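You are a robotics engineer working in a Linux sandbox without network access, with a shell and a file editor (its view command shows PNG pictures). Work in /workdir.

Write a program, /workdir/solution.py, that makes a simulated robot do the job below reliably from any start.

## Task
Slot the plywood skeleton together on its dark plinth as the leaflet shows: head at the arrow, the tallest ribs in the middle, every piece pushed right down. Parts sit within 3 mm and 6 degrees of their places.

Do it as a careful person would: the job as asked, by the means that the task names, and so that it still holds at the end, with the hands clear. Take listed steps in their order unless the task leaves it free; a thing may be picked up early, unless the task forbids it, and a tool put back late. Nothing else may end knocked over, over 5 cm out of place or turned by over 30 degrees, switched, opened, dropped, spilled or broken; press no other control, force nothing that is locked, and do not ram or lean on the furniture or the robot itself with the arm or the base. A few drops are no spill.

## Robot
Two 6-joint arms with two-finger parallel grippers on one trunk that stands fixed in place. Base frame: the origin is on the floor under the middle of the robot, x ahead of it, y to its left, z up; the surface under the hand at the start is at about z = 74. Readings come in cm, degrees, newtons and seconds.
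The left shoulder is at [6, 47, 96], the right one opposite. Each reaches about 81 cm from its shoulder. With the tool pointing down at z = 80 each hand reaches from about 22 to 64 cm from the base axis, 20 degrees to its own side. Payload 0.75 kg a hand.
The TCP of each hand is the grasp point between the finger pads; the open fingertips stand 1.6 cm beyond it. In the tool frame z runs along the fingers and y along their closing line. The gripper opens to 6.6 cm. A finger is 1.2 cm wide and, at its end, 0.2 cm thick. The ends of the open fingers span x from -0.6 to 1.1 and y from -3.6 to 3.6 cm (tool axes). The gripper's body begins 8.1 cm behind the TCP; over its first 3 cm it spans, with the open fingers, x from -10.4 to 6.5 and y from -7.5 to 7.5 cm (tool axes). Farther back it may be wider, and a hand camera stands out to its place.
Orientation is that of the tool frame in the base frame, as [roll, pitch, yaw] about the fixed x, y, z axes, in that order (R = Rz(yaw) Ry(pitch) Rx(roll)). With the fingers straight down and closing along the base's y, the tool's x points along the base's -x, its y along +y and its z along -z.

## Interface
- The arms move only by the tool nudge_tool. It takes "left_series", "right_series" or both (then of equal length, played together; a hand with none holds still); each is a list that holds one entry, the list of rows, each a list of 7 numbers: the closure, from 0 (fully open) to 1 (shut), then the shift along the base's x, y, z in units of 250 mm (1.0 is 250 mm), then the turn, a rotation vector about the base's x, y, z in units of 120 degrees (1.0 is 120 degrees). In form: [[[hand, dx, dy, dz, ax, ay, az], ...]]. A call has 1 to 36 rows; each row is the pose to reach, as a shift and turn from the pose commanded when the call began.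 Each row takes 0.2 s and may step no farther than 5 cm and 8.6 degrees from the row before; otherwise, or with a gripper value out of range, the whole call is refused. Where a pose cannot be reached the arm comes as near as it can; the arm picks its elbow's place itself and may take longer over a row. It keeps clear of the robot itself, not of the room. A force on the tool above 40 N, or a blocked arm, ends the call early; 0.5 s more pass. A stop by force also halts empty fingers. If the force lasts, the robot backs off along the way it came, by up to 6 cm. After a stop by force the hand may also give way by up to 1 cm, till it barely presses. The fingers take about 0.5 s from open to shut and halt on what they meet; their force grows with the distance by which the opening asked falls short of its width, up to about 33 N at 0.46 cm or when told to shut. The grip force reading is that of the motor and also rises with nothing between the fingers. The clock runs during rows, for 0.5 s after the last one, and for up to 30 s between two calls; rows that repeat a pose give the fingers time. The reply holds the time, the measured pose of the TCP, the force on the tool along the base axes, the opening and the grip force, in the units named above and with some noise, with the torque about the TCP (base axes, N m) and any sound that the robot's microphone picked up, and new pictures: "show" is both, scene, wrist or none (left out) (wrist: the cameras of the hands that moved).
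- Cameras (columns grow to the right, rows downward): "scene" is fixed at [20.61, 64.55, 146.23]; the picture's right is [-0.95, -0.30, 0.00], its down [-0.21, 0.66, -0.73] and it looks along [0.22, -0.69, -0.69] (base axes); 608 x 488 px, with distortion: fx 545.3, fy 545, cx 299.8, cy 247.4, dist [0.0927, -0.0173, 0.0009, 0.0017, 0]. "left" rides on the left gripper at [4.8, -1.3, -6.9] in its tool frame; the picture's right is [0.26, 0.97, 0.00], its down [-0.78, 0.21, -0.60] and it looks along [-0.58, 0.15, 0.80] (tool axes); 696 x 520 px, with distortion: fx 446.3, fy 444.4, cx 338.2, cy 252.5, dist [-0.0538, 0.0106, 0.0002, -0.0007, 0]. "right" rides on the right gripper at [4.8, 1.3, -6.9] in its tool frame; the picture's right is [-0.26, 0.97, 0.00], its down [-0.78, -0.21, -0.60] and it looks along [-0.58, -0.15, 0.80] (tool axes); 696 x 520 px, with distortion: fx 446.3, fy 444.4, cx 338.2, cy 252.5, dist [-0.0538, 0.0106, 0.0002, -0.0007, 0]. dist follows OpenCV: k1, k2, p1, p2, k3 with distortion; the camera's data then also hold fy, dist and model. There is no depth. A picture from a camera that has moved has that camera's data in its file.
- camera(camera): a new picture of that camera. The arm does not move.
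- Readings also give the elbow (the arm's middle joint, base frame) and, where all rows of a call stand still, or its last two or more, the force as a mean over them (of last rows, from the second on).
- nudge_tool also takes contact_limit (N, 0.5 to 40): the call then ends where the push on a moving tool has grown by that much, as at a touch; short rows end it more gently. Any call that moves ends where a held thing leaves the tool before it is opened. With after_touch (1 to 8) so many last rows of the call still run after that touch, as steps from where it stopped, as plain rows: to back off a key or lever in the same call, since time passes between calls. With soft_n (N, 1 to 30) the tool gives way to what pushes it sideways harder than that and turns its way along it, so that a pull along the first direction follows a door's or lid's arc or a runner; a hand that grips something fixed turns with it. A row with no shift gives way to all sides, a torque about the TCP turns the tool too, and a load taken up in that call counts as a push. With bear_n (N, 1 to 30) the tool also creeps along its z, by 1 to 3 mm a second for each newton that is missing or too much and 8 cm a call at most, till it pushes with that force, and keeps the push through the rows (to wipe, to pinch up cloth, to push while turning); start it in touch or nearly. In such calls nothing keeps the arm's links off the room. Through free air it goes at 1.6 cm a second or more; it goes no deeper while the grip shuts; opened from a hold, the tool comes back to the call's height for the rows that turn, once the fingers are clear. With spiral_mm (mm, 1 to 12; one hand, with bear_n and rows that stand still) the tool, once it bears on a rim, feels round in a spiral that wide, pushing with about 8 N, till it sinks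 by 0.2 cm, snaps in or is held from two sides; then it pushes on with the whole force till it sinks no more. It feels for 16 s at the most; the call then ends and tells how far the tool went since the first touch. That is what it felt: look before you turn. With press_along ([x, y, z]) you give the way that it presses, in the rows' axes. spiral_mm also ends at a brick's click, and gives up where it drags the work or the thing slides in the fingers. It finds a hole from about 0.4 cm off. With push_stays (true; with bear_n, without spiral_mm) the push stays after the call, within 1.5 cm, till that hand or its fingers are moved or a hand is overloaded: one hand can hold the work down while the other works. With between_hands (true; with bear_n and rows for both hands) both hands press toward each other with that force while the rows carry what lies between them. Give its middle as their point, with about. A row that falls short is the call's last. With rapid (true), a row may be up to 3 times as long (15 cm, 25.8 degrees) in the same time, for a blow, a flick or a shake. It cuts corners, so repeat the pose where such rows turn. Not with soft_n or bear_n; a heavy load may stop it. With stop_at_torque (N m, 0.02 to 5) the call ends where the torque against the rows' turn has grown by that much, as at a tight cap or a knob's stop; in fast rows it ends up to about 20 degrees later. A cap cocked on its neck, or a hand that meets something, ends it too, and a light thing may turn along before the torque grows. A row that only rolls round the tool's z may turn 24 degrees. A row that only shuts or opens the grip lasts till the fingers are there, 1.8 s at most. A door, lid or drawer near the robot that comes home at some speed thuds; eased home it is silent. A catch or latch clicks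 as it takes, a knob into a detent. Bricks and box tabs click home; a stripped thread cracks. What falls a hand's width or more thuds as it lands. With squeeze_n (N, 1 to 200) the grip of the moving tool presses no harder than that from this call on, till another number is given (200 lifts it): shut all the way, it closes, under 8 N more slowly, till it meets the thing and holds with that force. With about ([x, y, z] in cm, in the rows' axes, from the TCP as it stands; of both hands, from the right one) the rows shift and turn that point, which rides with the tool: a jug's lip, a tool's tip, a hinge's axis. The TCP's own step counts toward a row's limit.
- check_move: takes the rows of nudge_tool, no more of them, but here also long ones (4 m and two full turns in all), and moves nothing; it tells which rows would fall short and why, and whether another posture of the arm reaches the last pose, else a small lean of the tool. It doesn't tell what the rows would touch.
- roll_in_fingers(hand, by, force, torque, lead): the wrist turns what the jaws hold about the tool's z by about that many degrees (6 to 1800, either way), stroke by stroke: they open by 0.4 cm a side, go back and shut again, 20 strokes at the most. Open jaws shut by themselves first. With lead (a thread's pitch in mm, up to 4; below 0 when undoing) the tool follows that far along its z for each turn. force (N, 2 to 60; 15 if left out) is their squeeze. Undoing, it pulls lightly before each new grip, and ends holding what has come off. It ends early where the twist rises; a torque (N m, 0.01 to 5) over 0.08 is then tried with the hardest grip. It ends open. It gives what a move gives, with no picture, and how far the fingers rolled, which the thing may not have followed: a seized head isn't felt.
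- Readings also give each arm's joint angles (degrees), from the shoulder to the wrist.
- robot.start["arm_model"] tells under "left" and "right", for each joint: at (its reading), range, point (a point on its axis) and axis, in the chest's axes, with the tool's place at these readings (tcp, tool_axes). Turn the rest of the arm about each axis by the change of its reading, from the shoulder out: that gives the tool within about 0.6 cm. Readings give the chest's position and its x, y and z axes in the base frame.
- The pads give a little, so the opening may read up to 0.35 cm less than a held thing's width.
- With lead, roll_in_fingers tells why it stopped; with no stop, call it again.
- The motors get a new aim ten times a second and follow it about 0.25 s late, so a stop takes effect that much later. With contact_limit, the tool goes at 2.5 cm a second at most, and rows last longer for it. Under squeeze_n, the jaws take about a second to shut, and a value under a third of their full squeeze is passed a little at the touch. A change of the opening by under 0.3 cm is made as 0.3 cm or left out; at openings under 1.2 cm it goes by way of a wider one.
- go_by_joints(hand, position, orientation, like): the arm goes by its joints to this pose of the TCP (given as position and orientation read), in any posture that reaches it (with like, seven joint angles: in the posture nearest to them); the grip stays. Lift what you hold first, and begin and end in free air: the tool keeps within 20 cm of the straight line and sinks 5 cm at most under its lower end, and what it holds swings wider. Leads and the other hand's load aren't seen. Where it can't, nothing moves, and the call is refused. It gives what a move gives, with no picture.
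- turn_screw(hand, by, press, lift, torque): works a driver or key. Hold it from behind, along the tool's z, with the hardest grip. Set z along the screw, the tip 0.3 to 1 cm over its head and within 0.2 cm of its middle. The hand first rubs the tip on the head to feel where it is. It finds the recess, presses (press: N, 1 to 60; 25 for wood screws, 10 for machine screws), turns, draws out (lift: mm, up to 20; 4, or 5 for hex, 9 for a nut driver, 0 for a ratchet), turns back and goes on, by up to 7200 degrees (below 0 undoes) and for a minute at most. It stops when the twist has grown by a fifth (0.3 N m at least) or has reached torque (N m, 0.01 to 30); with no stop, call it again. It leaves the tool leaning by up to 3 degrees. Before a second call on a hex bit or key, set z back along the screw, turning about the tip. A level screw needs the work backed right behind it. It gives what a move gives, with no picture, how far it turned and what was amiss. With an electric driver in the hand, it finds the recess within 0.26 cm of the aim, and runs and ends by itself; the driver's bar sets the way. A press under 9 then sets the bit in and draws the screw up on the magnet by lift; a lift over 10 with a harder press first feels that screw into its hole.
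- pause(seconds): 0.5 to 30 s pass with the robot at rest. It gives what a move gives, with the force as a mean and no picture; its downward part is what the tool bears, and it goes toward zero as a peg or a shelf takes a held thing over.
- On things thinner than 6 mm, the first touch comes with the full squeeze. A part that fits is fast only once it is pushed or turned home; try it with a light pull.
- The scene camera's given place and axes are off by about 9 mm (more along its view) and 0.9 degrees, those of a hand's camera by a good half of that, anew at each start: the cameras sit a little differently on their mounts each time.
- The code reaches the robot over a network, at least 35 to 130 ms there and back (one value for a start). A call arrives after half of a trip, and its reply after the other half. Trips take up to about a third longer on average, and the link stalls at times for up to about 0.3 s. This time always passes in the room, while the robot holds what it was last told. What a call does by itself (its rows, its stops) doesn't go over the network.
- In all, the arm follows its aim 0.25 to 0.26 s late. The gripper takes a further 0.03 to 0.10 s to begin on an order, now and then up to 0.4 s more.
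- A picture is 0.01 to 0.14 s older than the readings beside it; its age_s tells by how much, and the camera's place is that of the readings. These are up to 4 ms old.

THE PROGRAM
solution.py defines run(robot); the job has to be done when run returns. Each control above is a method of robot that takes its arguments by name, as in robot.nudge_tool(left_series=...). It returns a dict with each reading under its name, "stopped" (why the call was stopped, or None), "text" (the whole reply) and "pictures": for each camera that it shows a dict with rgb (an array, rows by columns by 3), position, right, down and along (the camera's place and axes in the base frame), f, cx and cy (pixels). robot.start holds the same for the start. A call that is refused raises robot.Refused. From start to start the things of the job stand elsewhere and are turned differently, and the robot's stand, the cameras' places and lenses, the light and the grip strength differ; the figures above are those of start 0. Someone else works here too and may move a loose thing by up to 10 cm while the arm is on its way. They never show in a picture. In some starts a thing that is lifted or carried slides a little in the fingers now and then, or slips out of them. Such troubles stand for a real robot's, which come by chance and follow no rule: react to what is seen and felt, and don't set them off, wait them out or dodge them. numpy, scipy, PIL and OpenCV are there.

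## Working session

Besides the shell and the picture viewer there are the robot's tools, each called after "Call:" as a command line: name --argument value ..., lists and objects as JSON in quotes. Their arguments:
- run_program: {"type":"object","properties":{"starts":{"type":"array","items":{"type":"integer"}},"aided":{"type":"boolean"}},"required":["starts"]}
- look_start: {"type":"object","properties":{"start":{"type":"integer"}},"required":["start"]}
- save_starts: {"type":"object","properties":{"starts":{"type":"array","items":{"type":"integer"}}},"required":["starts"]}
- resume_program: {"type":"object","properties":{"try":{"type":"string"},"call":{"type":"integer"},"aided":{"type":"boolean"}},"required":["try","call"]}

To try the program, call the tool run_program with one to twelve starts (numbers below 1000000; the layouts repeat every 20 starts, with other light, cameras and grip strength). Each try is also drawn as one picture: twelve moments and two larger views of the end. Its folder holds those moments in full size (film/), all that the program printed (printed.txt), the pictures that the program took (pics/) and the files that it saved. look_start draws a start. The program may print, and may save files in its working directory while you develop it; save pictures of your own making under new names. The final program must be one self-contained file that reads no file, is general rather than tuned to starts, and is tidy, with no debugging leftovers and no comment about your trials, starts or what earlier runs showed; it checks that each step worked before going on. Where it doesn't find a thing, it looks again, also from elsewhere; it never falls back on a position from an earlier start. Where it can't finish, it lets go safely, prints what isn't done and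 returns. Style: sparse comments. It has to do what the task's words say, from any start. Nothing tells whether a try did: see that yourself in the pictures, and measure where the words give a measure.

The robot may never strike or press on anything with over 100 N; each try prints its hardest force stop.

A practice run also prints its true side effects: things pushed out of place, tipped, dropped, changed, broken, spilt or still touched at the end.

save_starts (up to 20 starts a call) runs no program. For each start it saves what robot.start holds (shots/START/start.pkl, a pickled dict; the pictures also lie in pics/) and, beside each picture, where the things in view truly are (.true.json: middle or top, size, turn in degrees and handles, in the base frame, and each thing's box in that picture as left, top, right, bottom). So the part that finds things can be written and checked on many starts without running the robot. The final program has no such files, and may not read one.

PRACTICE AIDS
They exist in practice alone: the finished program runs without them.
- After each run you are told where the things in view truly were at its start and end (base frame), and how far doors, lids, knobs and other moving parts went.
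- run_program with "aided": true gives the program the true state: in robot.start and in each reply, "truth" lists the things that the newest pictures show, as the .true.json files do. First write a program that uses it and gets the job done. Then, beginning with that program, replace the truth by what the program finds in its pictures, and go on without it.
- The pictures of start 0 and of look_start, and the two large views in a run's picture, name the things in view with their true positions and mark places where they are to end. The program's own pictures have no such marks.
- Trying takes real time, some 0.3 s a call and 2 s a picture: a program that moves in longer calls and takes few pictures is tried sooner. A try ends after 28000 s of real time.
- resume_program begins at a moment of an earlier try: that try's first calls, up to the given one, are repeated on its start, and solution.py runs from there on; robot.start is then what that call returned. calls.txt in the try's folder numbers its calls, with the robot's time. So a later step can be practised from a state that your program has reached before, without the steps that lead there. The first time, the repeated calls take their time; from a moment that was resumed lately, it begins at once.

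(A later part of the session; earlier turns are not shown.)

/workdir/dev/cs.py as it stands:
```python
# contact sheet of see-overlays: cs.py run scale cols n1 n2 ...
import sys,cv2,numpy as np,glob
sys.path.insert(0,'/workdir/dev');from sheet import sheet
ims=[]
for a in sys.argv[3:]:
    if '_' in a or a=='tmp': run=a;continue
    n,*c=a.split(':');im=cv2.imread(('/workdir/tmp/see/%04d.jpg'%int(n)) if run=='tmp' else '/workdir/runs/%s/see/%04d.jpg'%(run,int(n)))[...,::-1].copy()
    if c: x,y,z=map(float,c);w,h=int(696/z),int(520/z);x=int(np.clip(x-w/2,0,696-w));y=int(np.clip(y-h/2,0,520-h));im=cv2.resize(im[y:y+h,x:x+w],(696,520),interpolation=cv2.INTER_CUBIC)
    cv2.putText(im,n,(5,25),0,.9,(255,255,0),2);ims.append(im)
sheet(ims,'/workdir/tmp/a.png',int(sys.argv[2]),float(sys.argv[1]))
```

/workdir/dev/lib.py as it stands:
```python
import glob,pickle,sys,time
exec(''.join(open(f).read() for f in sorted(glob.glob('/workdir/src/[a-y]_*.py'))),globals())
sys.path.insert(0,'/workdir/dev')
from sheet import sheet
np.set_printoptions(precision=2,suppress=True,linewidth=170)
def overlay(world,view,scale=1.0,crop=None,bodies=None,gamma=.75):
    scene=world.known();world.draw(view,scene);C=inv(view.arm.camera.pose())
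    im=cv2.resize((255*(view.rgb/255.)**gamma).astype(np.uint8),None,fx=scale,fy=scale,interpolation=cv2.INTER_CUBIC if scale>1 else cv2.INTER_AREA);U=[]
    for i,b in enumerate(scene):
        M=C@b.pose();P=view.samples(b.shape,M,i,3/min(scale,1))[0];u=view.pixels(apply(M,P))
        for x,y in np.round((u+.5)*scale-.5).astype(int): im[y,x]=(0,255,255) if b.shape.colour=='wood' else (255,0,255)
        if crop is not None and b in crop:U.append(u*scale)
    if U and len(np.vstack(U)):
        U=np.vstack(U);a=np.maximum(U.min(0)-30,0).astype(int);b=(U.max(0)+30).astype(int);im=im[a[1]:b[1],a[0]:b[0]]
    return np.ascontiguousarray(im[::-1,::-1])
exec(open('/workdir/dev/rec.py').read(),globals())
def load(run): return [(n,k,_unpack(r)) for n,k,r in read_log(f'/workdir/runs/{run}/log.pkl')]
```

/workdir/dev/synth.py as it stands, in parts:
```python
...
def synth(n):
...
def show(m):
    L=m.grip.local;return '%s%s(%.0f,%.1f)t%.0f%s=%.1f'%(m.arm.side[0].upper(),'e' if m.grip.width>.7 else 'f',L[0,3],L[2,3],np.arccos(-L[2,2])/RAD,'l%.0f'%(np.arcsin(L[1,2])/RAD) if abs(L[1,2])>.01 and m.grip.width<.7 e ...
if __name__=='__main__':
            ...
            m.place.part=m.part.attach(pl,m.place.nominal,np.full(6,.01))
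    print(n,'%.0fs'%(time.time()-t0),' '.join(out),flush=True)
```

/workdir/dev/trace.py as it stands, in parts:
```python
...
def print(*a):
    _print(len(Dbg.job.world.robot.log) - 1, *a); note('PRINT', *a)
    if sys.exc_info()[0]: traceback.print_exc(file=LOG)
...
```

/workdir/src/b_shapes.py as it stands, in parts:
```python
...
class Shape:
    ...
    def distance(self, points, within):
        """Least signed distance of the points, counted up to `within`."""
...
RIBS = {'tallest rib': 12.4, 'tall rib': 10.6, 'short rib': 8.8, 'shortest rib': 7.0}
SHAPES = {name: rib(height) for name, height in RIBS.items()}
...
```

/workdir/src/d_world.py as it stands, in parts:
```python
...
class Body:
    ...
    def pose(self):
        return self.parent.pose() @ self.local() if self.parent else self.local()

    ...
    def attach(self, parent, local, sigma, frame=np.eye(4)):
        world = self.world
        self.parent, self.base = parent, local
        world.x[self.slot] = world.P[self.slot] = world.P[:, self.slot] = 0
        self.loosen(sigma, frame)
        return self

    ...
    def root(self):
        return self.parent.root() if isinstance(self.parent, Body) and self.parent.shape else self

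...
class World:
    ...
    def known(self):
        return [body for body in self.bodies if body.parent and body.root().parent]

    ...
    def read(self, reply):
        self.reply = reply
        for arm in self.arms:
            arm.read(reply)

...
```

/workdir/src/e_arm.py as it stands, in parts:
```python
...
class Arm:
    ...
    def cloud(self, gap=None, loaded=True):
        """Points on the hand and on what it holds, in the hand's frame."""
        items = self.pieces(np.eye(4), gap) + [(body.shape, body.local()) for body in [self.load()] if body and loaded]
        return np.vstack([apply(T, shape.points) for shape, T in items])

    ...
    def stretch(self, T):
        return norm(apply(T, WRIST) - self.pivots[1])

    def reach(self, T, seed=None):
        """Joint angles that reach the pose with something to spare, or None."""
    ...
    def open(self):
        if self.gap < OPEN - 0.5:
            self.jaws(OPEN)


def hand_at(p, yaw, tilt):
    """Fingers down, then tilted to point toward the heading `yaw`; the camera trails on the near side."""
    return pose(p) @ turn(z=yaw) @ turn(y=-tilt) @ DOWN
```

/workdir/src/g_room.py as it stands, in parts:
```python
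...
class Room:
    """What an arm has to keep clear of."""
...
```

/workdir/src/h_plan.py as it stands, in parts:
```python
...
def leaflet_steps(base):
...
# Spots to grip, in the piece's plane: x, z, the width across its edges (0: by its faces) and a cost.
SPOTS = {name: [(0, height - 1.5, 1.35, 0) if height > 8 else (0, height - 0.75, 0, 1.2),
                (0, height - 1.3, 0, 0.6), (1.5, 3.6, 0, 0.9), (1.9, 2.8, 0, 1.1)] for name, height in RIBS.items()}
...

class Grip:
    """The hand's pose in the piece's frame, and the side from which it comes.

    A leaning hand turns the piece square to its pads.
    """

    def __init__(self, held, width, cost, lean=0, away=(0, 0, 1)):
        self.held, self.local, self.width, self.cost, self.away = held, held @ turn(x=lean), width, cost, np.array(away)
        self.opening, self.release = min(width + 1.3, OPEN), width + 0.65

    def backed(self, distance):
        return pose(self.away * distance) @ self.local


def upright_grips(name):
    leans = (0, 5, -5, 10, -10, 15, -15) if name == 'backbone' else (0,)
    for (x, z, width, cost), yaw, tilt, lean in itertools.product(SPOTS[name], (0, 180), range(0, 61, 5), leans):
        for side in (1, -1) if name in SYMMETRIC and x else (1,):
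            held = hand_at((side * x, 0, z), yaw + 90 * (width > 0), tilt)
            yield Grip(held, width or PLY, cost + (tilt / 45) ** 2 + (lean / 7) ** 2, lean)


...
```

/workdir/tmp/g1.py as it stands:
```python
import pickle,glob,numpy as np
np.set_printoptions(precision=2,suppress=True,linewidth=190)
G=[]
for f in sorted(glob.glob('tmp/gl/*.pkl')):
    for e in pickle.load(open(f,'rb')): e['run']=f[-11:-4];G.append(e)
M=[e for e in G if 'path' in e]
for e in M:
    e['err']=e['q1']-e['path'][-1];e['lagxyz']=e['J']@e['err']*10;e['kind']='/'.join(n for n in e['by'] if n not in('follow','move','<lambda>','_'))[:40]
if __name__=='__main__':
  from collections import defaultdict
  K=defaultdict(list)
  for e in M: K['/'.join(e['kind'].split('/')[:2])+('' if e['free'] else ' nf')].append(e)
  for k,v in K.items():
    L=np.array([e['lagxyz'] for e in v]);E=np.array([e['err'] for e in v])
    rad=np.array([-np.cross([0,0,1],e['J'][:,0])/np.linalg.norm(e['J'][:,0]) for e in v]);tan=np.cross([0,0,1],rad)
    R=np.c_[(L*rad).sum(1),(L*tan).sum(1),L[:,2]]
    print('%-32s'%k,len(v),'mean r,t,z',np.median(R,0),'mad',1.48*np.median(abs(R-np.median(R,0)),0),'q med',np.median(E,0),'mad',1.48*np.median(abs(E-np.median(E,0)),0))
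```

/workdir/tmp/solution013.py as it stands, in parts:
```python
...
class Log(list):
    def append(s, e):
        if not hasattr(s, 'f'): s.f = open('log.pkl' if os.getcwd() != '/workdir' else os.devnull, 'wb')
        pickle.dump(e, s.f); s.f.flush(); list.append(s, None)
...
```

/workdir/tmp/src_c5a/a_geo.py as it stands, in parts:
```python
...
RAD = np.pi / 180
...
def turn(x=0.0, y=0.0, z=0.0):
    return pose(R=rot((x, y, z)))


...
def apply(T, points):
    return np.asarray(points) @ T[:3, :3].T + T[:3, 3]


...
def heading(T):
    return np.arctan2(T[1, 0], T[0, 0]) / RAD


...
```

```bash
cd /workdir; cp -r src tmp/src_023; python - <<'E'
import re
s=open('src/h_plan.py').read()
a=s.index("SPOTS = {");b=s.index("class Grip")
s=s[:a]+'''SPOTS = {name: [(0, height - 1.5, 1.35, 3), (0, height - 1.3, 0, 0.3), (1.5, 3.6, 0, 0), (1.9, 2.8, 0, 0.2)] for name, height in RIBS.items()}
SPOTS.update({'pair of legs': [(0, 4.2, 0, 0), (1.8, 4.2, 0, 0.6)],
              'backbone': [(x, 2.05, 0, (x / 6) ** 2) for x in (0, 2, -2, 4, -4, 6, -6)],
              'tail bone': [(0, 3.1, 0, 0), (1.1, 1, 0, 0.8)],
              'neck crosspiece': [(0, 1.4, 5, 3), (1.5, 1.2, 0, 0)],
              'skull half': [(-1.3, 2, 0, 0), (-0.3, 2.7, 0, 0.6), (-2.9, 1.9, 0, 0.8)]})


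'''+s[b:]
open('src/h_plan.py','w').write(s)
E
sed -i 's/(%.0f,%.1f)t%.0f%s=%.1f/(%.1f,%.1f)t%.0f%s=%.1f/' dev/synth.py
(python dev/synth.py 0 1 2 3 4 > tmp/s1.txt &  python dev/synth.py 5 6 7 8 9 > tmp/s2.txt; wait); cat tmp/s1.txt tmp/s2.txt; grep -h PICK runs/023_start2[03]/trace.txt | cut -d' ' -f4- | tr '\n' ';'
```

```text
0 7s Rf(0.0,4.2)t0=0.1 Lf(0.0,4.2)t20=0.4 Rf(2.0,2.0)t30l5=1.7 Rf(-1.5,3.6)t15=0.3 Lf(-1.5,3.6)t40=1.7 Rf(-1.5,3.6)t25=1.2 Lf(-1.5,3.6)t40=1.6 Rf(-1.5,3.6)t25=1.2 Lf(-1.5,3.6)t30=1.4 Rf(-1.5,3.6)t25=1.2 Lf(-1.5,3.6)t25=1.3 Rf(0.0,3.1)t0=0.7 Lf(0.0,3.1)t0=0.2>Rf(0.0,3.1)t0=1.0 Rf(-1.5,1.2)t0=1.0>Lf(-1.5,1.2)t5=1.2 Lf(-1.3,2.0)t10=0.6 Rf(-1.3,2.0)t5=0.3>Lf(-1.3,2.0)t15=0.9
1 14s Rf(0.0,4.2)t0=0.1 Rf(0.0,4.2)t15=0.4 Rf(2.0,2.0)t30=0.8 Rf(-1.5,3.6)t10=0.2 Lf(-1.5,3.6)t5=0.4>Rf(0.0,11.1)t10=1.2 Rf(1.5,3.6)t25=2.1 Rf(1.5,3.6)t25=2.5 Rf(1.5,3.6)t25=2.1 Re(0.0,7.3)t10=3.2 Rf(1.5,3.6)t25=2.1 Lf(1.5,3.6)t5=0.3>Rf(1.5,3.6)t25=2.2 Rf(0.0,3.1)t0=0.7 Lf(0.0,3.1)t0=0.3>Rf(0.0,3.1)t0=0.9 Rf(1.5,1.2)t0=1.0>Lf(-1.5,1.2)t5=1.1 Lf(-1.3,2.0)t10=0.5 Rf(-1.3,2.0)t25=2.4
2 8s Rf(0.0,4.2)t10=0.1 Lf(0.0,4.2)t25=0.8 Rf(4.0,2.0)t33l15=7.2 Rf(-1.5,3.6)t25=0.5 Lf(-1.5,3.6)t45=2.2 Rf(-1.5,3.6)t25=1.2 Rf(-1.5,3.6)t40=1.5 Rf(-1.5,3.6)t25=1.2 Lf(-1.5,3.6)t40=1.6 Rf(-1.5,3.6)t25=1.2 Lf(-1.5,3.6)t35=1.5 Rf(0.0,3.1)t5=0.8 Lf(0.0,3.1)t5=0.2>Rf(0.0,3.1)t5=1.1 Rf(-1.5,1.2)t0=1.0>Lf(-1.5,1.2)t10=1.3 Lf(-1.3,2.0)t10=0.7 Rf(-1.3,2.0)t0=0.2>Lf(-1.3,2.0)t15=1.0
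3 13s Lf(0.0,4.2)t0=0.2 Rf(0.0,4.2)t10=0.2 Lf(-2.0,2.0)t25l5=1.6 Lf(1.5,3.6)t0=0.5 Rf(0.0,11.1)t40=2.2 Lf(1.5,3.6)t25=2.0 Le(0.0,9.1)t45=4.4 Lf(1.5,3.6)t25=2.0 Le(0.0,7.3)t35=3.9 Lf(1.5,3.6)t25=2.1 Lf(1.5,3.6)t25=2.1 Rf(0.0,3.1)t0=0.8 Lf(0.0,3.1)t5=0.3>Rf(0.0,3.1)t5=1.1 Lf(-1.5,1.2)t0=1.2 Lf(-1.3,2.0)t10=0.5 Rf(-1.3,2.0)t0=0.3>Lf(-1.3,2.0)t10=0.6
4 12s Lf(0.0,4.2)t0=0.1 Lf(0.0,4.2)t20=0.5 Lf(-2.0,2.0)t30=1.3 Lf(-1.5,3.6)t10=0.1 Lf(-1.5,3.6)t25=1.2 Lf(-1.5,3.6)t25=1.2 Rf(-1.5,3.6)t25=0.5>Lf(-1.5,3.6)t25=1.2 Lf(-1.5,3.6)t25=1.2 Rf(1.5,3.6)t0=0.2>Lf(-1.5,3.6)t25=1.3 Lf(-1.5,3.6)t25=1.2 Lf(-1.5,3.6)t15=2.9 Rf(0.0,3.1)t20=1.6 Lf(0.0,3.1)t0=0.2>Rf(0.0,3.1)t25=2.3 Lf(-1.5,1.2)t0=0.9 Lf(-1.3,2.0)t10=0.7 Rf(-1.3,2.0)t0=0.2>Lf(-1.3,2.0)t10=0.7
5 8s Rf(0.0,4.2)t0=0.2 Lf(0.0,4.2)t10=0.3 Lf(-4.0,2.0)t30=1.4 Rf(-1.5,3.6)t10=0.2 Lf(-1.5,3.6)t40=1.8 Lf(-1.5,3.6)t25=1.6 Rf(1.5,3.6)t25=2.1 Lf(-1.5,3.6)t25=1.4 Rf(1.5,3.6)t25=2.1 Lf(-1.5,3.6)t25=1.4 Lf(-1.5,3.6)t10=0.6>Rf(1.5,3.6)t25=2.1 Rf(0.0,3.1)t0=0.7 Lf(0.0,3.1)t15=0.6>Rf(0.0,3.1)t0=0.9 Lf(-1.5,1.2)t10=1.9 Lf(-1.3,2.0)t10=0.7 Rf(-1.3,2.0)t35=3.2
6 7s Rf(0.0,4.2)t5=0.1 Lf(0.0,4.2)t20=0.4 Lf(-4.0,2.0)t45l5=2.6 Rf(-1.5,3.6)t15=0.3 Lf(-1.5,3.6)t40=2.0 Rf(-1.5,3.6)t25=1.2 Lf(-1.5,3.6)t40=1.7 Rf(-1.5,3.6)t25=1.2 Lf(-1.5,3.6)t35=1.5 Rf(-1.5,3.6)t25=1.2 Lf(-1.5,3.6)t25=1.3 Rf(0.0,3.1)t0=0.7 Lf(0.0,3.1)t5=0.2>Rf(0.0,3.1)t0=0.9 Rf(-1.5,1.2)t0=1.0>Lf(-1.5,1.2)t5=1.1 Lf(-1.3,2.0)t10=0.5 Rf(-1.3,2.0)t5=0.3>Lf(-1.3,2.0)t10=0.6
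7 12s Lf(0.0,4.2)t5=0.1 Lf(0.0,4.2)t20=0.6 Lf(0.0,2.0)t20=0.7 Lf(-1.5,3.6)t5=0.5 Lf(0.0,11.1)t30=2.1 Lf(1.5,3.6)t25=2.1 Re(0.0,9.1)t35=4.3 Lf(1.5,3.6)t25=2.0 Le(0.0,7.3)t35=4.0 Lf(1.5,3.6)t25=2.0 Lf(1.5,3.6)t25=2.2 Rf(0.0,3.1)t0=0.8 Lf(0.0,3.1)t25=3.0 Lf(-1.5,1.2)t5=1.1 Lf(-1.3,2.0)t10=0.6 Rf(-1.3,2.0)t0=0.3>Lf(-1.3,2.0)t10=0.6
8 26s Lf(0.0,4.2)t0=0.1 Rf(0.0,4.2)t10=0.3 Lf(-2.0,2.0)t30=1.0 Lf(-1.5,3.6)t10=0.2 Lf(0.0,11.1)t10=1.4 Le(0.0,9.1)t10=3.2 Re(0.0,9.1)t25=3.6 Le(0.0,7.3)t5=3.2 Re(0.0,7.3)t20=3.4 Lf(0.0,5.7)t15=3.9 Lf(0.0,5.7)t20=4.3 Rf(0.0,3.1)t0=0.8 Lf(0.0,3.1)t0=0.3>Rf(0.0,3.1)t5=1.1 Lf(1.5,1.2)t0=0.9 Lf(-1.3,2.0)t10=0.6 Rf(-1.3,2.0)t0=0.2>Lf(-1.3,2.0)t10=0.7
9 7s Rf(0.0,4.2)t0=0.1 Rf(0.0,4.2)t20=0.5 Rf(2.0,2.0)t30=1.1 Rf(-1.5,3.6)t10=0.2 Lf(-1.5,3.6)t5=0.3>Rf(0.0,11.1)t10=1.2 Rf(-1.5,3.6)t25=1.2 Rf(-1.5,3.6)t25=1.3 Rf(-1.5,3.6)t25=1.2 Rf(-1.5,3.6)t25=1.8 Rf(-1.5,3.6)t25=1.2 Lf(-1.5,3.6)t45=2.0 Rf(0.0,3.1)t0=0.7 Lf(0.0,3.1)t10=0.3>Rf(0.0,3.1)t0=0.9 Re(0.0,1.4)t25=4.5 Lf(-2.9,1.9)t30=1.6 Rf(-1.3,2.0)t30=3.0
pair of legs R w0.6(0.0,4.2)t0 c0.1;pair of legs L w0.6(0.0,4.2)t20 c0.5;backbone R w0.6(2.0,2.0)t40 c1.6;tallest rib R w1.4(0.0,10.9)t20 c0.3;tallest rib L w1.4(0.0,10.9)t45 c1.6;tall rib R w1.4(0.0,9.1)t15 c0.2;tall rib R w1.4(0.0,9.1)t20 c0.8;short rib R w1.4(0.0,7.3)t10 c0.2;short rib R w1.4(0.0,7.3)t25 c0.8;shortest rib R w0.6(-1.5,3.6)t20 c2.2;shortest rib L w0.6(-1.5,3.6)t25 c2.3;tail bone R w0.6(0.0,3.1)t0 c0.7;tail bone L w0.6(0.0,3.1)t5 c0.2;tail bone R w0.6(0.0,3.1)t0 c0.9;neck crosspiece L w5.0(0.0,1.4)t30 c1.9;skull half L w0.6(-1.3,2.0)t10 c0.7;pair of legs L w0.6(0.0,4.2)t0 c0.2;pair of legs R w0.6(0.0,4.2)t5 c0.2;backbone L w0.6(-2.0,2.0)t25 c1.5;tallest rib L w1.4(0.0,10.9)t10 c0.1;tallest rib L w1.4(0.0,10.9)t20 c0.4;tall rib L w1.4(0.0,9.1)t5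 c0.1;tall rib R w1.4(0.0,9.1)t25 c0.5;short rib L w1.4(0.0,7.3)t0 c0.1;short rib R w1.4(0.0,7.3)t20 c0.4;shortest rib L w0.6(1.5,3.6)t30 c2.9;shortest rib L w0.6(1.5,3.6)t25 c3.0;tail bone R w0.6(0.0,3.1)t0 c0.8;tail bone L w0.6(0.0,3.1)t5 c0.3;tail bone R w0.6(0.0,3.1)t5 c1.0;neck crosspiece L w5.0(0.0,1.4)t5 c0.7;skull half L w0.6(-1.3,2.0)t10 c0.5;skull half R w0.6(-1.3,2.0)t0 c0.3;skull half L w0.6(-1.3,2.0)t5 c0.6;
```

```bash
cd /workdir; cat > tmp/why.py <<'E'
import sys
a=sys.argv[1:];__name__='x'
exec(open('/workdir/dev/synth.py').read())
n=int(a[0]);w,pl,racks,parts=synth(n);steps=leaflet_steps(pl)
print(pl.pose()[:2,3],heading(pl.pose()),[(r.pose()[:2,3],round(heading(r.pose()))) for r in racks])
for step in steps[:3]:
    for p in step: p.part=[q for q in parts if q.name==p.name and q.root() is not pl][0].attach(pl,p.nominal,np.full(6,.01))
place=steps[3][0]
def who(room,P): 
    d=[s.distance(apply(M,P),2) for s,M in room.things];i=int(np.argmin(d));B=[b.name for b in w.known() if b is not room.skip]+['trunk'];return '%.1f %s'%(d[i],B[i][:9])
for part in [q for q in parts if q.name==place.name]:
  for arm in w.arms:
    if arm.stretch(part.pose()@hand_at((0,0,4),0,0))>66: continue
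    print(part.pose()[:2,3],round(heading(part.pose())),arm.side);room=Room(arm,alone=True);room.skip=None;empty=Room(arm,[part],alone=True);empty.skip=part
    for x,yaw in((-1.5,0),(1.5,180)):
      for tilt in (15,25,35,45):
        g=Grip(hand_at((x,0,3.6),yaw,tilt),.6,0);T=part.pose()@g.held
        print(' ',x,tilt,'pick',arm.reach(T) is not None,'%.0f'%arm.stretch(T),who(room,apply(T,arm.cloud(g.opening))),'| put',[(arm.reach(U) is not None,round(arm.stretch(U)),who(empty,apply(U,arm.cloud(g.release)))) for U in (place.pose()@f@g.held for f in (np.eye(4),turn(z=180)))])
E
python tmp/why.py 8; python tmp/why.py 3
```

```text
[43.3  5.8] -97.0 [(array([27.16, 24.68]), -3), (array([27.94, -6.96]), 5)]
[26.88 19.29] -3 left
  -1.5 15 pick True 31 -0.8 trunk | put [(True, 49, '-0.2 tallest r'), (False, 59, '-0.2 tallest r')]
  -1.5 25 pick True 29 -1.7 trunk | put [(True, 46, '0.3 tallest r'), (False, 62, '0.3 tallest r')]
  -1.5 35 pick True 28 -3.1 trunk | put [(True, 44, '0.3 tallest r'), (False, 65, '0.3 tallest r')]
  -1.5 45 pick True 27 -4.2 trunk | put [(True, 42, '0.4 tallest r'), (False, 67, '0.4 tallest r')]
  1.5 15 pick False 39 0.2 short rib | put [(False, 59, '-0.2 tallest r'), (True, 49, '-0.2 tallest r')]
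  1.5 25 pick False 42 0.6 tall rib | put [(False, 62, '0.3 tallest r'), (True, 46, '0.3 tallest r')]
  1.5 35 pick False 45 0.6 tall rib | put [(False, 65, '0.3 tallest r'), (True, 44, '0.3 tallest r')]
  1.5 45 pick False 47 0.6 tall rib | put [(False, 67, '0.4 tallest r'), (True, 42, '0.4 tallest r')]
[ 28.57 -14.13] 5 left
  -1.5 15 pick False 64 0.2 short rib | put [(True, 49, '-0.2 tallest r'), (False, 59, '-0.2 tallest r')]
  -1.5 25 pick False 63 -0.4 trunk | put [(True, 46, '0.3 tallest r'), (False, 62, '0.3 tallest r')]
  -1.5 35 pick False 63 -1.9 trunk | put [(True, 44, '0.3 tallest r'), (False, 65, '0.3 tallest r')]
  -1.5 45 pick False 63 -2.6 trunk | put [(True, 42, '0.4 tallest r'), (False, 67, '0.4 tallest r')]
  1.5 15 pick False 67 0.2 short rib | put [(False, 59, '-0.2 tallest r'), (True, 49, '-0.2 tallest r')]
  1.5 25 pick False 69 0.6 tall rib | put [(False, 62, '0.3 tallest r'), (True, 46, '0.3 tallest r')]
  1.5 35 pick False 70 0.6 tall rib | put [(False, 65, '0.3 tallest r'), (True, 44, '0.3 tallest r')]
  1.5 45 pick False 71 0.6 tall rib | put [(False, 67, '0.4 tallest r'), (True, 42, '0.4 tallest r')]
[ 28.57 -14.13] 5 right
  -1.5 15 pick True 36 0.2 short rib | put [(False, 65, '-0.2 tallest r'), (False, 71, '-0.2 tallest r')]
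  -1.5 25 pick True 34 -0.6 trunk | put [(False, 64, '0.3 tallest r'), (False, 73, '0.3 tallest r')]
  -1.5 35 pick True 33 -2.1 trunk | put [(False, 62, '0.3 tallest r'), (False, 74, '0.3 tallest r')]
  -1.5 45 pick True 32 -2.8 trunk | put [(False, 62, '0.4 tallest r'), (False, 76, '0.4 tallest r')]
  1.5 15 pick False 45 0.2 short rib | put [(False, 71, '-0.2 tallest r'), (False, 65, '-0.2 tallest r')]
  1.5 25 pick False 47 0.6 tall rib | put [(False, 73, '0.3 tallest r'), (False, 64, '0.3 tallest r')]
  1.5 35 pick False 50 0.6 tall rib | put [(False, 74, '0.3 tallest r'), (False, 62, '0.3 tallest r')]
  1.5 45 pick False 52 0.6 tall rib | put [(False, 76, '0.4 tallest r'), (False, 62, '0.4 tallest r')]
[41.6  5.8] -86.0 [(array([27.96, 26.79]), 2), (array([ 26.5, -13.9]), 0)]
[28.15 21.4 ] 2 left
  -1.5 15 pick True 30 0.2 short rib | put [(True, 49, '-0.2 tallest r'), (True, 57, '-0.2 tallest r')]
  -1.5 25 pick True 29 -0.8 trunk | put [(True, 47, '0.3 tallest r'), (True, 59, '0.3 tallest r')]
  -1.5 35 pick True 27 -2.2 trunk | put [(True, 45, '0.3 tallest r'), (False, 62, '0.3 tallest r')]
  -1.5 45 pick True 27 -3.1 trunk | put [(True, 44, '0.4 tallest r'), (False, 64, '0.4 tallest r')]
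  1.5 15 pick True 39 0.2 short rib | put [(True, 57, '-0.2 tallest r'), (True, 49, '-0.2 tallest r')]
  1.5 25 pick True 41 0.6 tall rib | put [(True, 59, '0.3 tallest r'), (True, 47, '0.3 tallest r')]
  1.5 35 pick True 44 0.6 tall rib | put [(False, 62, '0.3 tallest r'), (True, 45, '0.3 tallest r')]
  1.5 45 pick True 46 0.6 tall rib | put [(False, 64, '0.4 tallest r'), (True, 44, '0.4 tallest r')]
[ 26.5 -21.1] 0 right
  -1.5 15 pick True 29 -1.1 trunk | put [(False, 63, '-0.2 tallest r'), (False, 71, '-0.2 tallest r')]
  -1.5 25 pick True 28 -2.0 trunk | put [(False, 61, '0.3 tallest r'), (False, 73, '0.3 tallest r')]
  -1.5 35 pick True 27 -3.2 trunk | put [(True, 59, '0.3 tallest r'), (False, 75, '0.3 tallest r')]
  -1.5 45 pick True 26 -4.2 trunk | put [(True, 58, '0.4 tallest r'), (False, 77, '0.4 tallest r')]
  1.5 15 pick True 38 0.2 short rib | put [(False, 71, '-0.2 tallest r'), (False, 63, '-0.2 tallest r')]
  1.5 25 pick False 40 0.6 tall rib | put [(False, 73, '0.3 tallest r'), (False, 61, '0.3 tallest r')]
  1.5 35 pick False 43 0.6 tall rib | put [(False, 75, '0.3 tallest r'), (True, 59, '0.3 tallest r')]
  1.5 45 pick False 45 0.6 tall rib | put [(False, 77, '0.4 tallest r'), (True, 58, '0.4 tallest r')]
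```

```bash
cd /workdir; cat > tmp/spot.py <<'E'
__name__='x'
exec(open('/workdir/dev/synth.py').read())
w,pl,racks,parts=synth(0);arm=w.arms[0]
S=SHAPES['tallest rib'];O=(S.outline*100).astype(np.float32)
for x,z in((1.5,3.6),(1.5,4.1),(1.2,4.3),(1.8,3.6),(1.9,3.2),(2.0,3.4),(2.1,3.0),(1.9,2.8),(2.1,2.6),(2.2,2.2)):
    out=[]
    for tilt in (5,10,15,20,25,35,45):
        T=hand_at((-x,0,z),0,tilt);P=apply(T,arm.cloud(1.25))
        out.append('%.2f'%min(S.distance(P+(0,2,0),2),S.distance(P+(0,2,2),2),S.distance(P+(0,2,3.5),2)))
    print(x,z,'depth %.2f'%(cv2.pointPolygonTest(O,(x*100,z*100),True)/100),*out, 'cam x',apply(hand_at((-x,0,z),0,15),(6.2,0,-9)))
E
python tmp/spot.py; python dev/cs.py 1 2 023_start20 222 $(grep -A22 "PICK shortest" runs/023_start20/trace.txt | grep "see l" | head -1 | cut -d' ' -f1)
```

```text
1.5 3.6 depth 0.90 -0.29 -0.26 -0.22 0.18 0.29 0.34 0.39 cam x [-9.82  0.   10.69]
1.5 4.1 depth 0.60 -0.29 -0.25 -0.21 0.19 0.43 0.49 0.56 cam x [-9.82  0.   11.19]
1.2 4.3 depth 0.73 -0.29 -0.29 -0.29 -0.03 0.21 0.49 0.52 cam x [-9.52  0.   11.39]
1.8 3.6 depth 0.65 -0.25 -0.25 0.08 0.33 0.34 0.40 0.49 cam x [-10.12   0.    10.69]
1.9 3.2 depth 0.74 -0.25 -0.25 0.09 0.16 0.21 0.34 0.43 cam x [-10.22   0.    10.29]
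2.0 3.4 depth 0.60 -0.25 -0.20 0.16 0.29 0.34 0.42 0.51 cam x [-10.32   0.    10.49]
2.1 3.0 depth 0.56 -0.25 -0.10 0.16 0.16 0.22 0.35 0.45 cam x [-10.42   0.    10.09]
1.9 2.8 depth 0.78 -0.25 -0.25 0.06 0.16 0.16 0.23 0.34 cam x [-10.22   0.     9.89]
2.1 2.6 depth 0.61 -0.25 -0.11 0.01 0.16 0.16 0.26 0.35 cam x [-10.42   0.     9.69]
2.2 2.2 depth 0.55 -0.29 -0.14 -0.11 -0.02 0.16 0.17 0.34 cam x [-10.52   0.     9.29]
```

View /workdir/tmp/a.png

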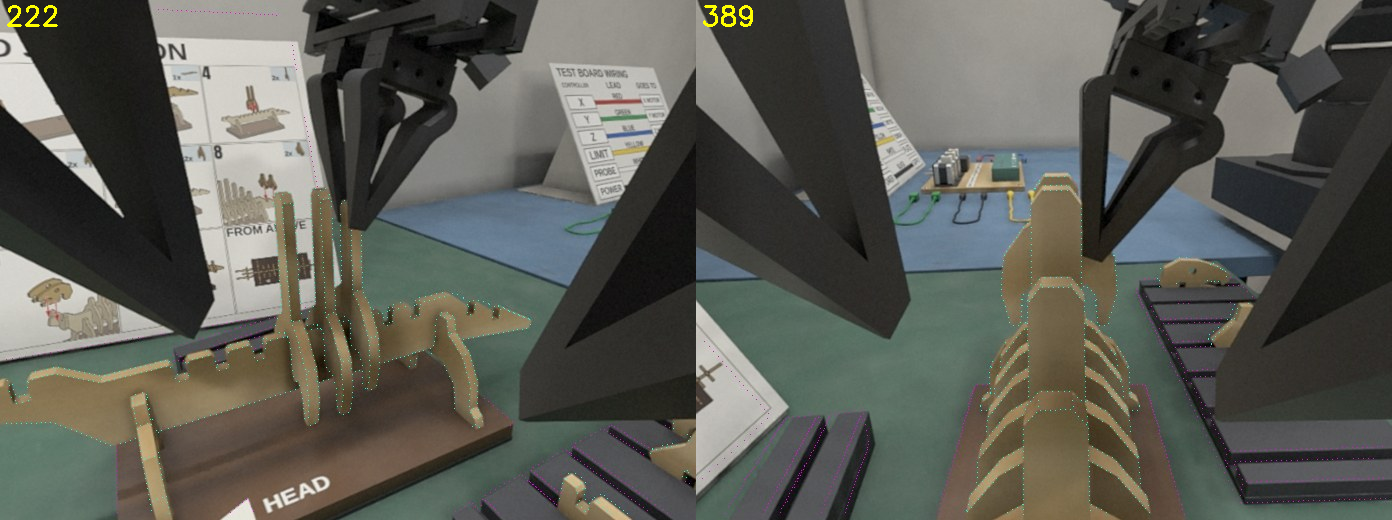

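```bash
cd /workdir; python - <<'E'
s=open('src/h_plan.py').read()
s=s.replace("""SPOTS = {name: [(0, height - 1.5, 1.35, 3), (0, height - 1.3, 0, 0.3), (1.5, 3.6, 0, 0), (1.9, 2.8, 0, 0.2)] for name, height in RIBS.items()}""",
"""SPOTS = {name: [(1.5, 3.6, 0, 0), (1.8, 3.6, 0, 0.3), (2, 3.4, 0, 0.5), (0, height - 1.3, 0, 0.5)] +
         [(0, height - 1.7, 1.35, 3)] * (height > 8) for name, height in RIBS.items()}""")
s=s.replace("range(0, 61, 5), leans):","range(-40, 61, 5), leans):").replace("cost + (tilt / 45) ** 2 + (lean / 7) ** 2, lean)","cost + (tilt / 45) ** 2 + 0.4 * (tilt < 0) + (lean / 7) ** 2, lean)")
open('src/h_plan.py','w').write(s)
s=open('dev/synth.py').read()
s=s.replace("L[0,3],L[2,3],np.arccos(-L[2,2])/RAD,","abs(L[0,3]),L[2,3],-np.arcsin(L[2,0])/RAD,").replace("print(n,'%.0fs'%(time.time()-t0),' '.join(out),flush=True)","print(n,'%.0fs'%(time.time()-t0),' '.join(out[2:]).replace('(0.0,','(').replace('f(','('),flush=True)")
open('dev/synth.py','w').write(s)
E
(python dev/synth.py 1 3 5 7 8 9 10 11 > tmp/s1.txt &  python dev/synth.py 12 13 14 15 16 17 18 19 > tmp/s2.txt; wait); cat tmp/s1.txt tmp/s2.txt
```

```text
1 19s R(2.0,2.0)t30=0.8 R(1.5,3.6)t10=0.2 L(1.5,3.6)t5=0.4>R(11.1)t10=1.4 R(1.5,3.6)t25=2.1 R(1.5,3.6)t-10=2.2 R(1.8,3.6)t-15=1.8 L(1.5,3.6)t-25=2.6 R(1.8,3.6)t-15=1.7 L(1.5,3.6)t-25=2.3 R(3.1)t0=0.7 L(3.1)t0=0.3>R(3.1)t0=0.9 R(1.5,1.2)t0=1.0>L(1.5,1.2)t5=1.1 L(1.3,2.0)t10=0.5 R(1.3,2.0)t25=2.4
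3 20s L(2.0,2.0)t25l5=1.6 L(1.8,3.6)t5=0.5 R(11.1)t40=2.4 L(1.5,3.6)t25=2.0 R(9.3)t0=0.8>L(1.5,3.6)t-10=2.3 L(1.8,3.6)t-15=1.8 R(2.0,3.4)t15=2.9 L(1.8,3.6)t-15=1.7 L(1.5,3.6)t25=2.1 R(3.1)t0=0.8 L(3.1)t5=0.3>R(3.1)t5=1.1 L(1.5,1.2)t0=1.2 L(1.3,2.0)t10=0.5 R(1.3,2.0)t0=0.3>L(1.3,2.0)t10=0.6
5 13s L(4.0,2.0)t30=1.4 R(1.5,3.6)t10=0.2 L(1.5,3.6)t40=1.8 L(1.5,3.6)t25=1.6 R(1.5,3.6)t25=2.1 L(1.5,3.6)t25=1.4 R(1.5,3.6)t25=2.1 L(1.5,3.6)t25=1.4 L(1.5,3.6)t10=0.6>R(1.8,3.6)t15=1.7 R(3.1)t0=0.7 L(3.1)t15=0.6>R(3.1)t0=0.9 L(1.5,1.2)t10=1.9 L(1.3,2.0)t10=0.7 R(1.3,2.0)t35=3.2
7 23s L(2.0)t20=0.7 L(1.8,3.6)t0=0.5 L(11.1)t30=2.3 L(1.5,3.6)t25=2.1 Re(8.9)t35=4.3 L(1.5,3.6)t25=2.0 R(1.5,3.6)t0=0.3>L(1.8,3.6)t-15=2.2 L(1.8,3.6)t-15=2.0 L(1.5,3.6)t25=2.0 R(3.1)t0=0.8 L(3.1)t25=3.0 L(1.5,1.2)t5=1.1 L(1.3,2.0)t10=0.6 R(1.3,2.0)t0=0.3>L(1.3,2.0)t10=0.6
8 23s L(2.0,2.0)t30=1.0 L(1.5,3.6)t10=0.2 L(11.1)t10=1.6 R(1.5,3.6)t-25=2.5 L(1.5,3.6)t-10=2.7 R(1.5,3.6)t-25=2.3 L(1.5,3.6)t-10=2.4 L(1.5,3.6)t-10=2.1 L(1.5,3.6)t5=0.3>R(1.8,3.6)t-10=2.8 R(3.1)t0=0.8 L(3.1)t0=0.3>R(3.1)t5=1.1 L(1.5,1.2)t0=0.9 L(1.3,2.0)t10=0.6 R(1.3,2.0)t0=0.2>L(1.3,2.0)t10=0.7
9 10s R(2.0,2.0)t30=1.1 R(1.5,3.6)t10=0.2 L(1.5,3.6)t5=0.3>R(1.5,3.6)t25=1.2 R(1.5,3.6)t25=1.2 R(1.5,3.6)t25=1.3 R(1.5,3.6)t25=1.2 R(1.5,3.6)t25=1.8 R(1.5,3.6)t25=1.2 L(1.8,3.6)t50=2.0 R(3.1)t0=0.7 L(3.1)t10=0.3>R(3.1)t0=0.9 Re(1.4)t25=4.5 L(2.9,1.9)t30=1.6 R(1.3,2.0)t30=3.0
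10 10s R(2.0,2.0)t30=1.1 R(1.5,3.6)t15=0.3 L(1.8,3.6)t50=1.9 R(1.5,3.6)t25=1.2 R(1.5,3.6)t25=2.2 R(1.5,3.6)t25=1.2 R(1.5,3.6)t35=2.4 R(1.5,3.6)t25=1.2 L(1.5,3.6)t30=1.4 R(3.1)t0=0.7 L(3.1)t5=0.2>R(3.1)t0=0.9 R(1.5,1.2)t0=1.0>L(1.5,1.2)t10=1.3 L(1.3,2.0)t10=0.8 R(1.3,2.0)t0=0.2>L(1.3,2.0)t15=1.2
11 14s L(6.0,2.0)t40l5=2.9 R(1.5,3.6)t10=0.2 L(1.5,3.6)t15=0.5>R(1.5,3.6)t25=1.2 R(1.5,3.6)t25=1.2 R(1.5,3.6)t25=1.3 R(1.5,3.6)t25=1.2 R(1.5,3.6)t25=1.3 R(1.5,3.6)t25=1.2 L(1.5,3.6)t0=0.2>R(1.5,3.6)t25=1.2 R(3.1)t0=0.7 L(3.1)t10=0.3>R(3.1)t0=0.9 R(1.5,1.2)t15=2.1 L(1.3,2.0)t15=0.8 R(1.3,2.0)t30=3.0
12 17s L(2.0,2.0)t30=0.8 L(1.5,3.6)t15=0.4 R(11.1)t25=1.8 L(1.5,3.6)t-25=2.2 Re(8.9)t20=3.4 L(1.5,3.6)t-25=2.2 Re(7.1)t15=3.3 L(1.8,3.6)t15=1.7 R(2.0,3.4)t10=2.6 R(3.1)t0=0.7 L(3.1)t0=0.3>R(3.1)t0=0.9 R(1.5,1.2)t0=1.0>L(1.5,1.2)t0=0.9 L(1.3,2.0)t10=0.5 R(1.3,2.0)t0=0.3>L(1.3,2.0)t10=0.5
13 7s L(2.0,2.0)t30l5=1.6 L(1.5,3.6)t10=0.2 L(1.5,3.6)t25=1.3 L(1.5,3.6)t25=1.2 R(1.8,3.6)t50=3.2 L(1.5,3.6)t25=1.2 R(1.5,3.6)t40=2.0 L(1.5,3.6)t25=1.2 L(1.5,3.6)t25=1.3 R(3.1)t10=1.1 L(3.1)t30=2.5 L(1.5,1.2)t5=1.0 L(1.3,2.0)t10=0.7 R(1.3,2.0)t5=0.3>L(1.3,2.0)t10=0.7
14 11s L(2.0,2.0)t35l5=1.9 R(1.5,3.6)t15=0.3 L(1.5,3.6)t35=1.8 R(1.5,3.6)t25=1.2 L(1.5,3.6)t40=1.6 R(1.5,3.6)t25=1.2 L(1.5,3.6)t25=1.4 L(1.5,3.6)t25=1.3 L(1.5,3.6)t0=0.2>R(1.5,3.6)t25=1.3 R(3.1)t0=0.7 L(3.1)t0=0.2>R(3.1)t15=1.6 R(1.5,1.2)t5=1.7>L(1.5,1.2)t5=1.1 L(1.3,2.0)t10=0.6 R(1.3,2.0)t15=0.7>L(1.3,2.0)t10=0.6
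15 12s R(2.0,2.0)t30=1.2 R(1.5,3.6)t10=0.2 L(1.8,3.6)t50=2.2 R(1.5,3.6)t25=1.2 R(1.5,3.6)t25=1.2 R(1.5,3.6)t25=1.2 R(1.5,3.6)t25=1.3 R(1.5,3.6)t25=1.2 L(1.5,3.6)t35=1.5 R(3.1)t0=0.7 L(3.1)t10=0.3>R(3.1)t0=0.9 R(1.5,1.2)t0=1.0>L(1.5,1.2)t10=1.4 L(1.3,2.0)t10=0.7 R(1.3,2.0)t0=0.2>L(1.3,2.0)t15=1.0
16 11s R(2.0,2.0)t35=1.2 R(1.5,3.6)t10=0.3 L(1.5,3.6)t25=2.1 L(1.5,3.6)t25=2.0 R(1.5,3.6)t25=2.1 R(1.8,3.6)t-15=1.9 L(1.5,3.6)t25=2.0 L(1.5,3.6)t25=2.0 L(1.8,3.6)t50=2.9 R(3.1)t0=0.8 L(3.1)t10=0.4>R(3.1)t0=1.0 L(1.5,1.2)t5=1.5 L(1.3,2.0)t10=0.6 R(1.3,2.0)t0=0.3>L(1.3,2.0)t10=0.6
17 11s L(2.0,2.0)t25=0.8 L(1.5,3.6)t10=0.4 L(11.1)t25=2.0 L(1.5,3.6)t25=1.3 R(1.5,3.6)t25=2.0 L(1.8,3.6)t20=1.5 R(1.5,3.6)t25=2.1 L(1.5,3.6)t25=1.3 L(1.5,3.6)t40=2.4 R(3.1)t0=0.8 L(3.1)t0=0.3>R(3.1)t0=0.9 L(1.5,1.2)t5=1.0 L(1.3,2.0)t10=0.6 R(1.3,2.0)t0=0.3>L(1.3,2.0)t10=0.6
18 7s L(4.0,2.0)t35l5=2.3 L(1.5,3.6)t15=0.4 L(1.5,3.6)t25=1.3 L(1.5,3.6)t25=1.2 R(1.5,3.6)t35=1.6 L(1.5,3.6)t25=1.2 R(1.5,3.6)t25=1.3 L(1.5,3.6)t25=1.2 L(1.5,3.6)t40=1.7 R(3.1)t0=0.8 L(3.1)t0=0.2>R(3.1)t5=1.1 L(1.5,1.2)t5=1.0 L(1.3,2.0)t10=0.6 R(1.3,2.0)t5=0.3>L(1.3,2.0)t10=0.7
19 14s R(2.0,2.0)t25=0.7 R(1.8,3.6)t0=0.4 L(1.5,3.6)t40=2.7 L(1.5,3.6)t30=2.4 R(1.5,3.6)t-10=2.5 L(1.5,3.6)t25=2.1 R(1.8,3.6)t-15=2.1 R(1.8,3.6)t15=1.6 L(1.5,3.6)t25=2.0 R(3.1)t0=0.7 L(3.1)t0=0.3>R(3.1)t0=0.9 R(1.5,1.2)t0=1.0>L(1.5,1.2)t0=1.0 L(1.3,2.0)t10=0.6 R(1.3,2.0)t-25=3.4
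```

```bash
cd /workdir; python tmp/g3.py; python tmp/g1.py | cut -c1-110
```

```text
183 [0.73 0.65 1.16]
0 0 gain 0.40 rms 0.73 -> 0.66
0 1 gain 0.46 rms 0.69 -> 0.63
0 2 gain 0.55 rms 1.23 -> 0.97
1 0 gain 0.62 rms 0.73 -> 0.66
1 1 gain 0.78 rms 0.69 -> 0.60
1 2 gain 0.75 rms 1.23 -> 1.07
2 0 gain 0.49 rms 0.73 -> 0.63
2 1 gain 0.49 rms 0.69 -> 0.64
2 2 gain 0.60 rms 1.23 -> 0.94
[0.77 0.81 0.77 0.74 0.66 0.69] [0.08 0.17 0.29 0.19 0.29 0.25] [0.07 0.15 0.26 0.17 0.27 0.22]
0 0.045:359 -0.02/0.04 0.1:228 0.00/0.08 0.2:183 -0.03/0.09 0.4:89 -0.04/0.13 0.8:37 -0.01/0.10 1.6:11 -0.03/0.10 20:14 -0.04/0.15
1 0.045:140 -0.02/0.07 0.1:116 -0.03/0.10 0.2:175 -0.02/0.14 0.4:142 -0.05/0.18 0.8:162 0.02/0.19 1.6:154 -0.03/0.18 20:32 0.01/0.16
2 0.045:69 -0.02/0.14 0.1:75 0.16/0.22 0.2:120 0.03/0.21 0.4:178 -0.03/0.24 0.8:201 -0.11/0.31 1.6:173 -0.11/0.34 20:105 -0.15/0.37
3 0.045:115 -0.02/0.11 0.1:142 0.02/0.14 0.2:220 -0.00/0.17 0.4:189 -0.01/0.19 0.8:145 -0.04/0.23 1.6:71 -0.10/0.26 20:39 -0.14/0.29
4 0.045:75 -0.01/0.19 0.1:73 0.09/0.21 0.2:123 0.05/0.22 0.4:169 0.01/0.24 0.8:111 -0.08/0.25 1.6:125 -0.10/0.28 20:245 -0.07/0.30
5 0.045:97 -0.00/0.15 0.1:107 -0.00/0.16 0.2:175 0.06/0.23 0.4:199 -0.00/0.23 0.8:173 -0.07/0.30 1.6:115 -0.13/0.28 20:55 -0.09/0.31
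[[ 1.   -0.01 -0.01 -0.45  0.04  0.43]
 [-0.01  1.   -0.61 -0.04  0.51  0.06]
 [-0.01 -0.61  1.    0.01 -0.76 -0.06]
 [-0.45 -0.04  0.01  1.   -0.05 -0.64]
 [ 0.04  0.51 -0.76 -0.05  1.    0.05]
 [ 0.43  0.06 -0.06 -0.64  0.05  1.  ]]
travel/park                      193 mean r,t,z [ 0.25  0.43 -0.31] mad [1.7  1.23 1.58] q med [ 0.17 -0.16  0
travel/look_from                 354 mean r,t,z [ 0.05 -0.05 -0.26] mad [1.06 1.25 1.17] q med [-0.02 -0.01  0
travel/pick                      240 mean r,t,z [ 0.03 -0.2  -0.17] mad [1.21 1.41 1.24] q med [-0.    0.05 -0
pick/build                       240 mean r,t,z [-0.05  0.05 -0.21] mad [1.13 0.67 1.08] q med [-0.    0.02  0
settle/pick                      83 mean r,t,z [-0.02  0.05 -0.34] mad [0.93 0.7  0.96] q med [ 0.    0.06 -0.
travel/arrive                    120 mean r,t,z [-0.24 -0.28  0.48] mad [1.45 1.52 2.02] q med [ 0.01 -0.13  0
travel/watch                     149 mean r,t,z [-0.11 -0.83 -0.87] mad [1.56 1.66 2.1 ] q med [-0.08  0.17 -0
hover/run                        146 mean r,t,z [0.03 0.04 0.36] mad [0.78 0.87 1.39] q med [-0.    0.   -0.02
glide/into_mortise nf            79 mean r,t,z [-0.13  1.3   2.64] mad [3.04 1.73 1.86] q med [ 0.09 -0.13 -0.
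let_go/run nf                    89 mean r,t,z [0.01 0.48 2.88] mad [1.19 0.56 0.39] q med [ 0.03 -0.18 -0.17 
let_go/run                       118 mean r,t,z [-0.07  0.04 -0.01] mad [0.77 0.63 1.53] q med [ 0.    0.02  0
run/build nf                     28 mean r,t,z [-0.19  0.12 -0.73] mad [0.7  0.66 1.17] q med [-0.    0.14 -0.
settle/settle                    332 mean r,t,z [ 0.03  0.06 -0.03] mad [0.88 0.59 1.21] q med [ 0.    0.02 -0
into_slot/run nf                 303 mean r,t,z [0.11 0.13 0.3 ] mad [0.72 0.64 1.22] q med [ 0.01  0.   -0.13
settle/settle nf                 187 mean r,t,z [-0.    0.14 -0.14] mad [0.77 0.63 1.21] q med [ 0.01  0.04 -0
```

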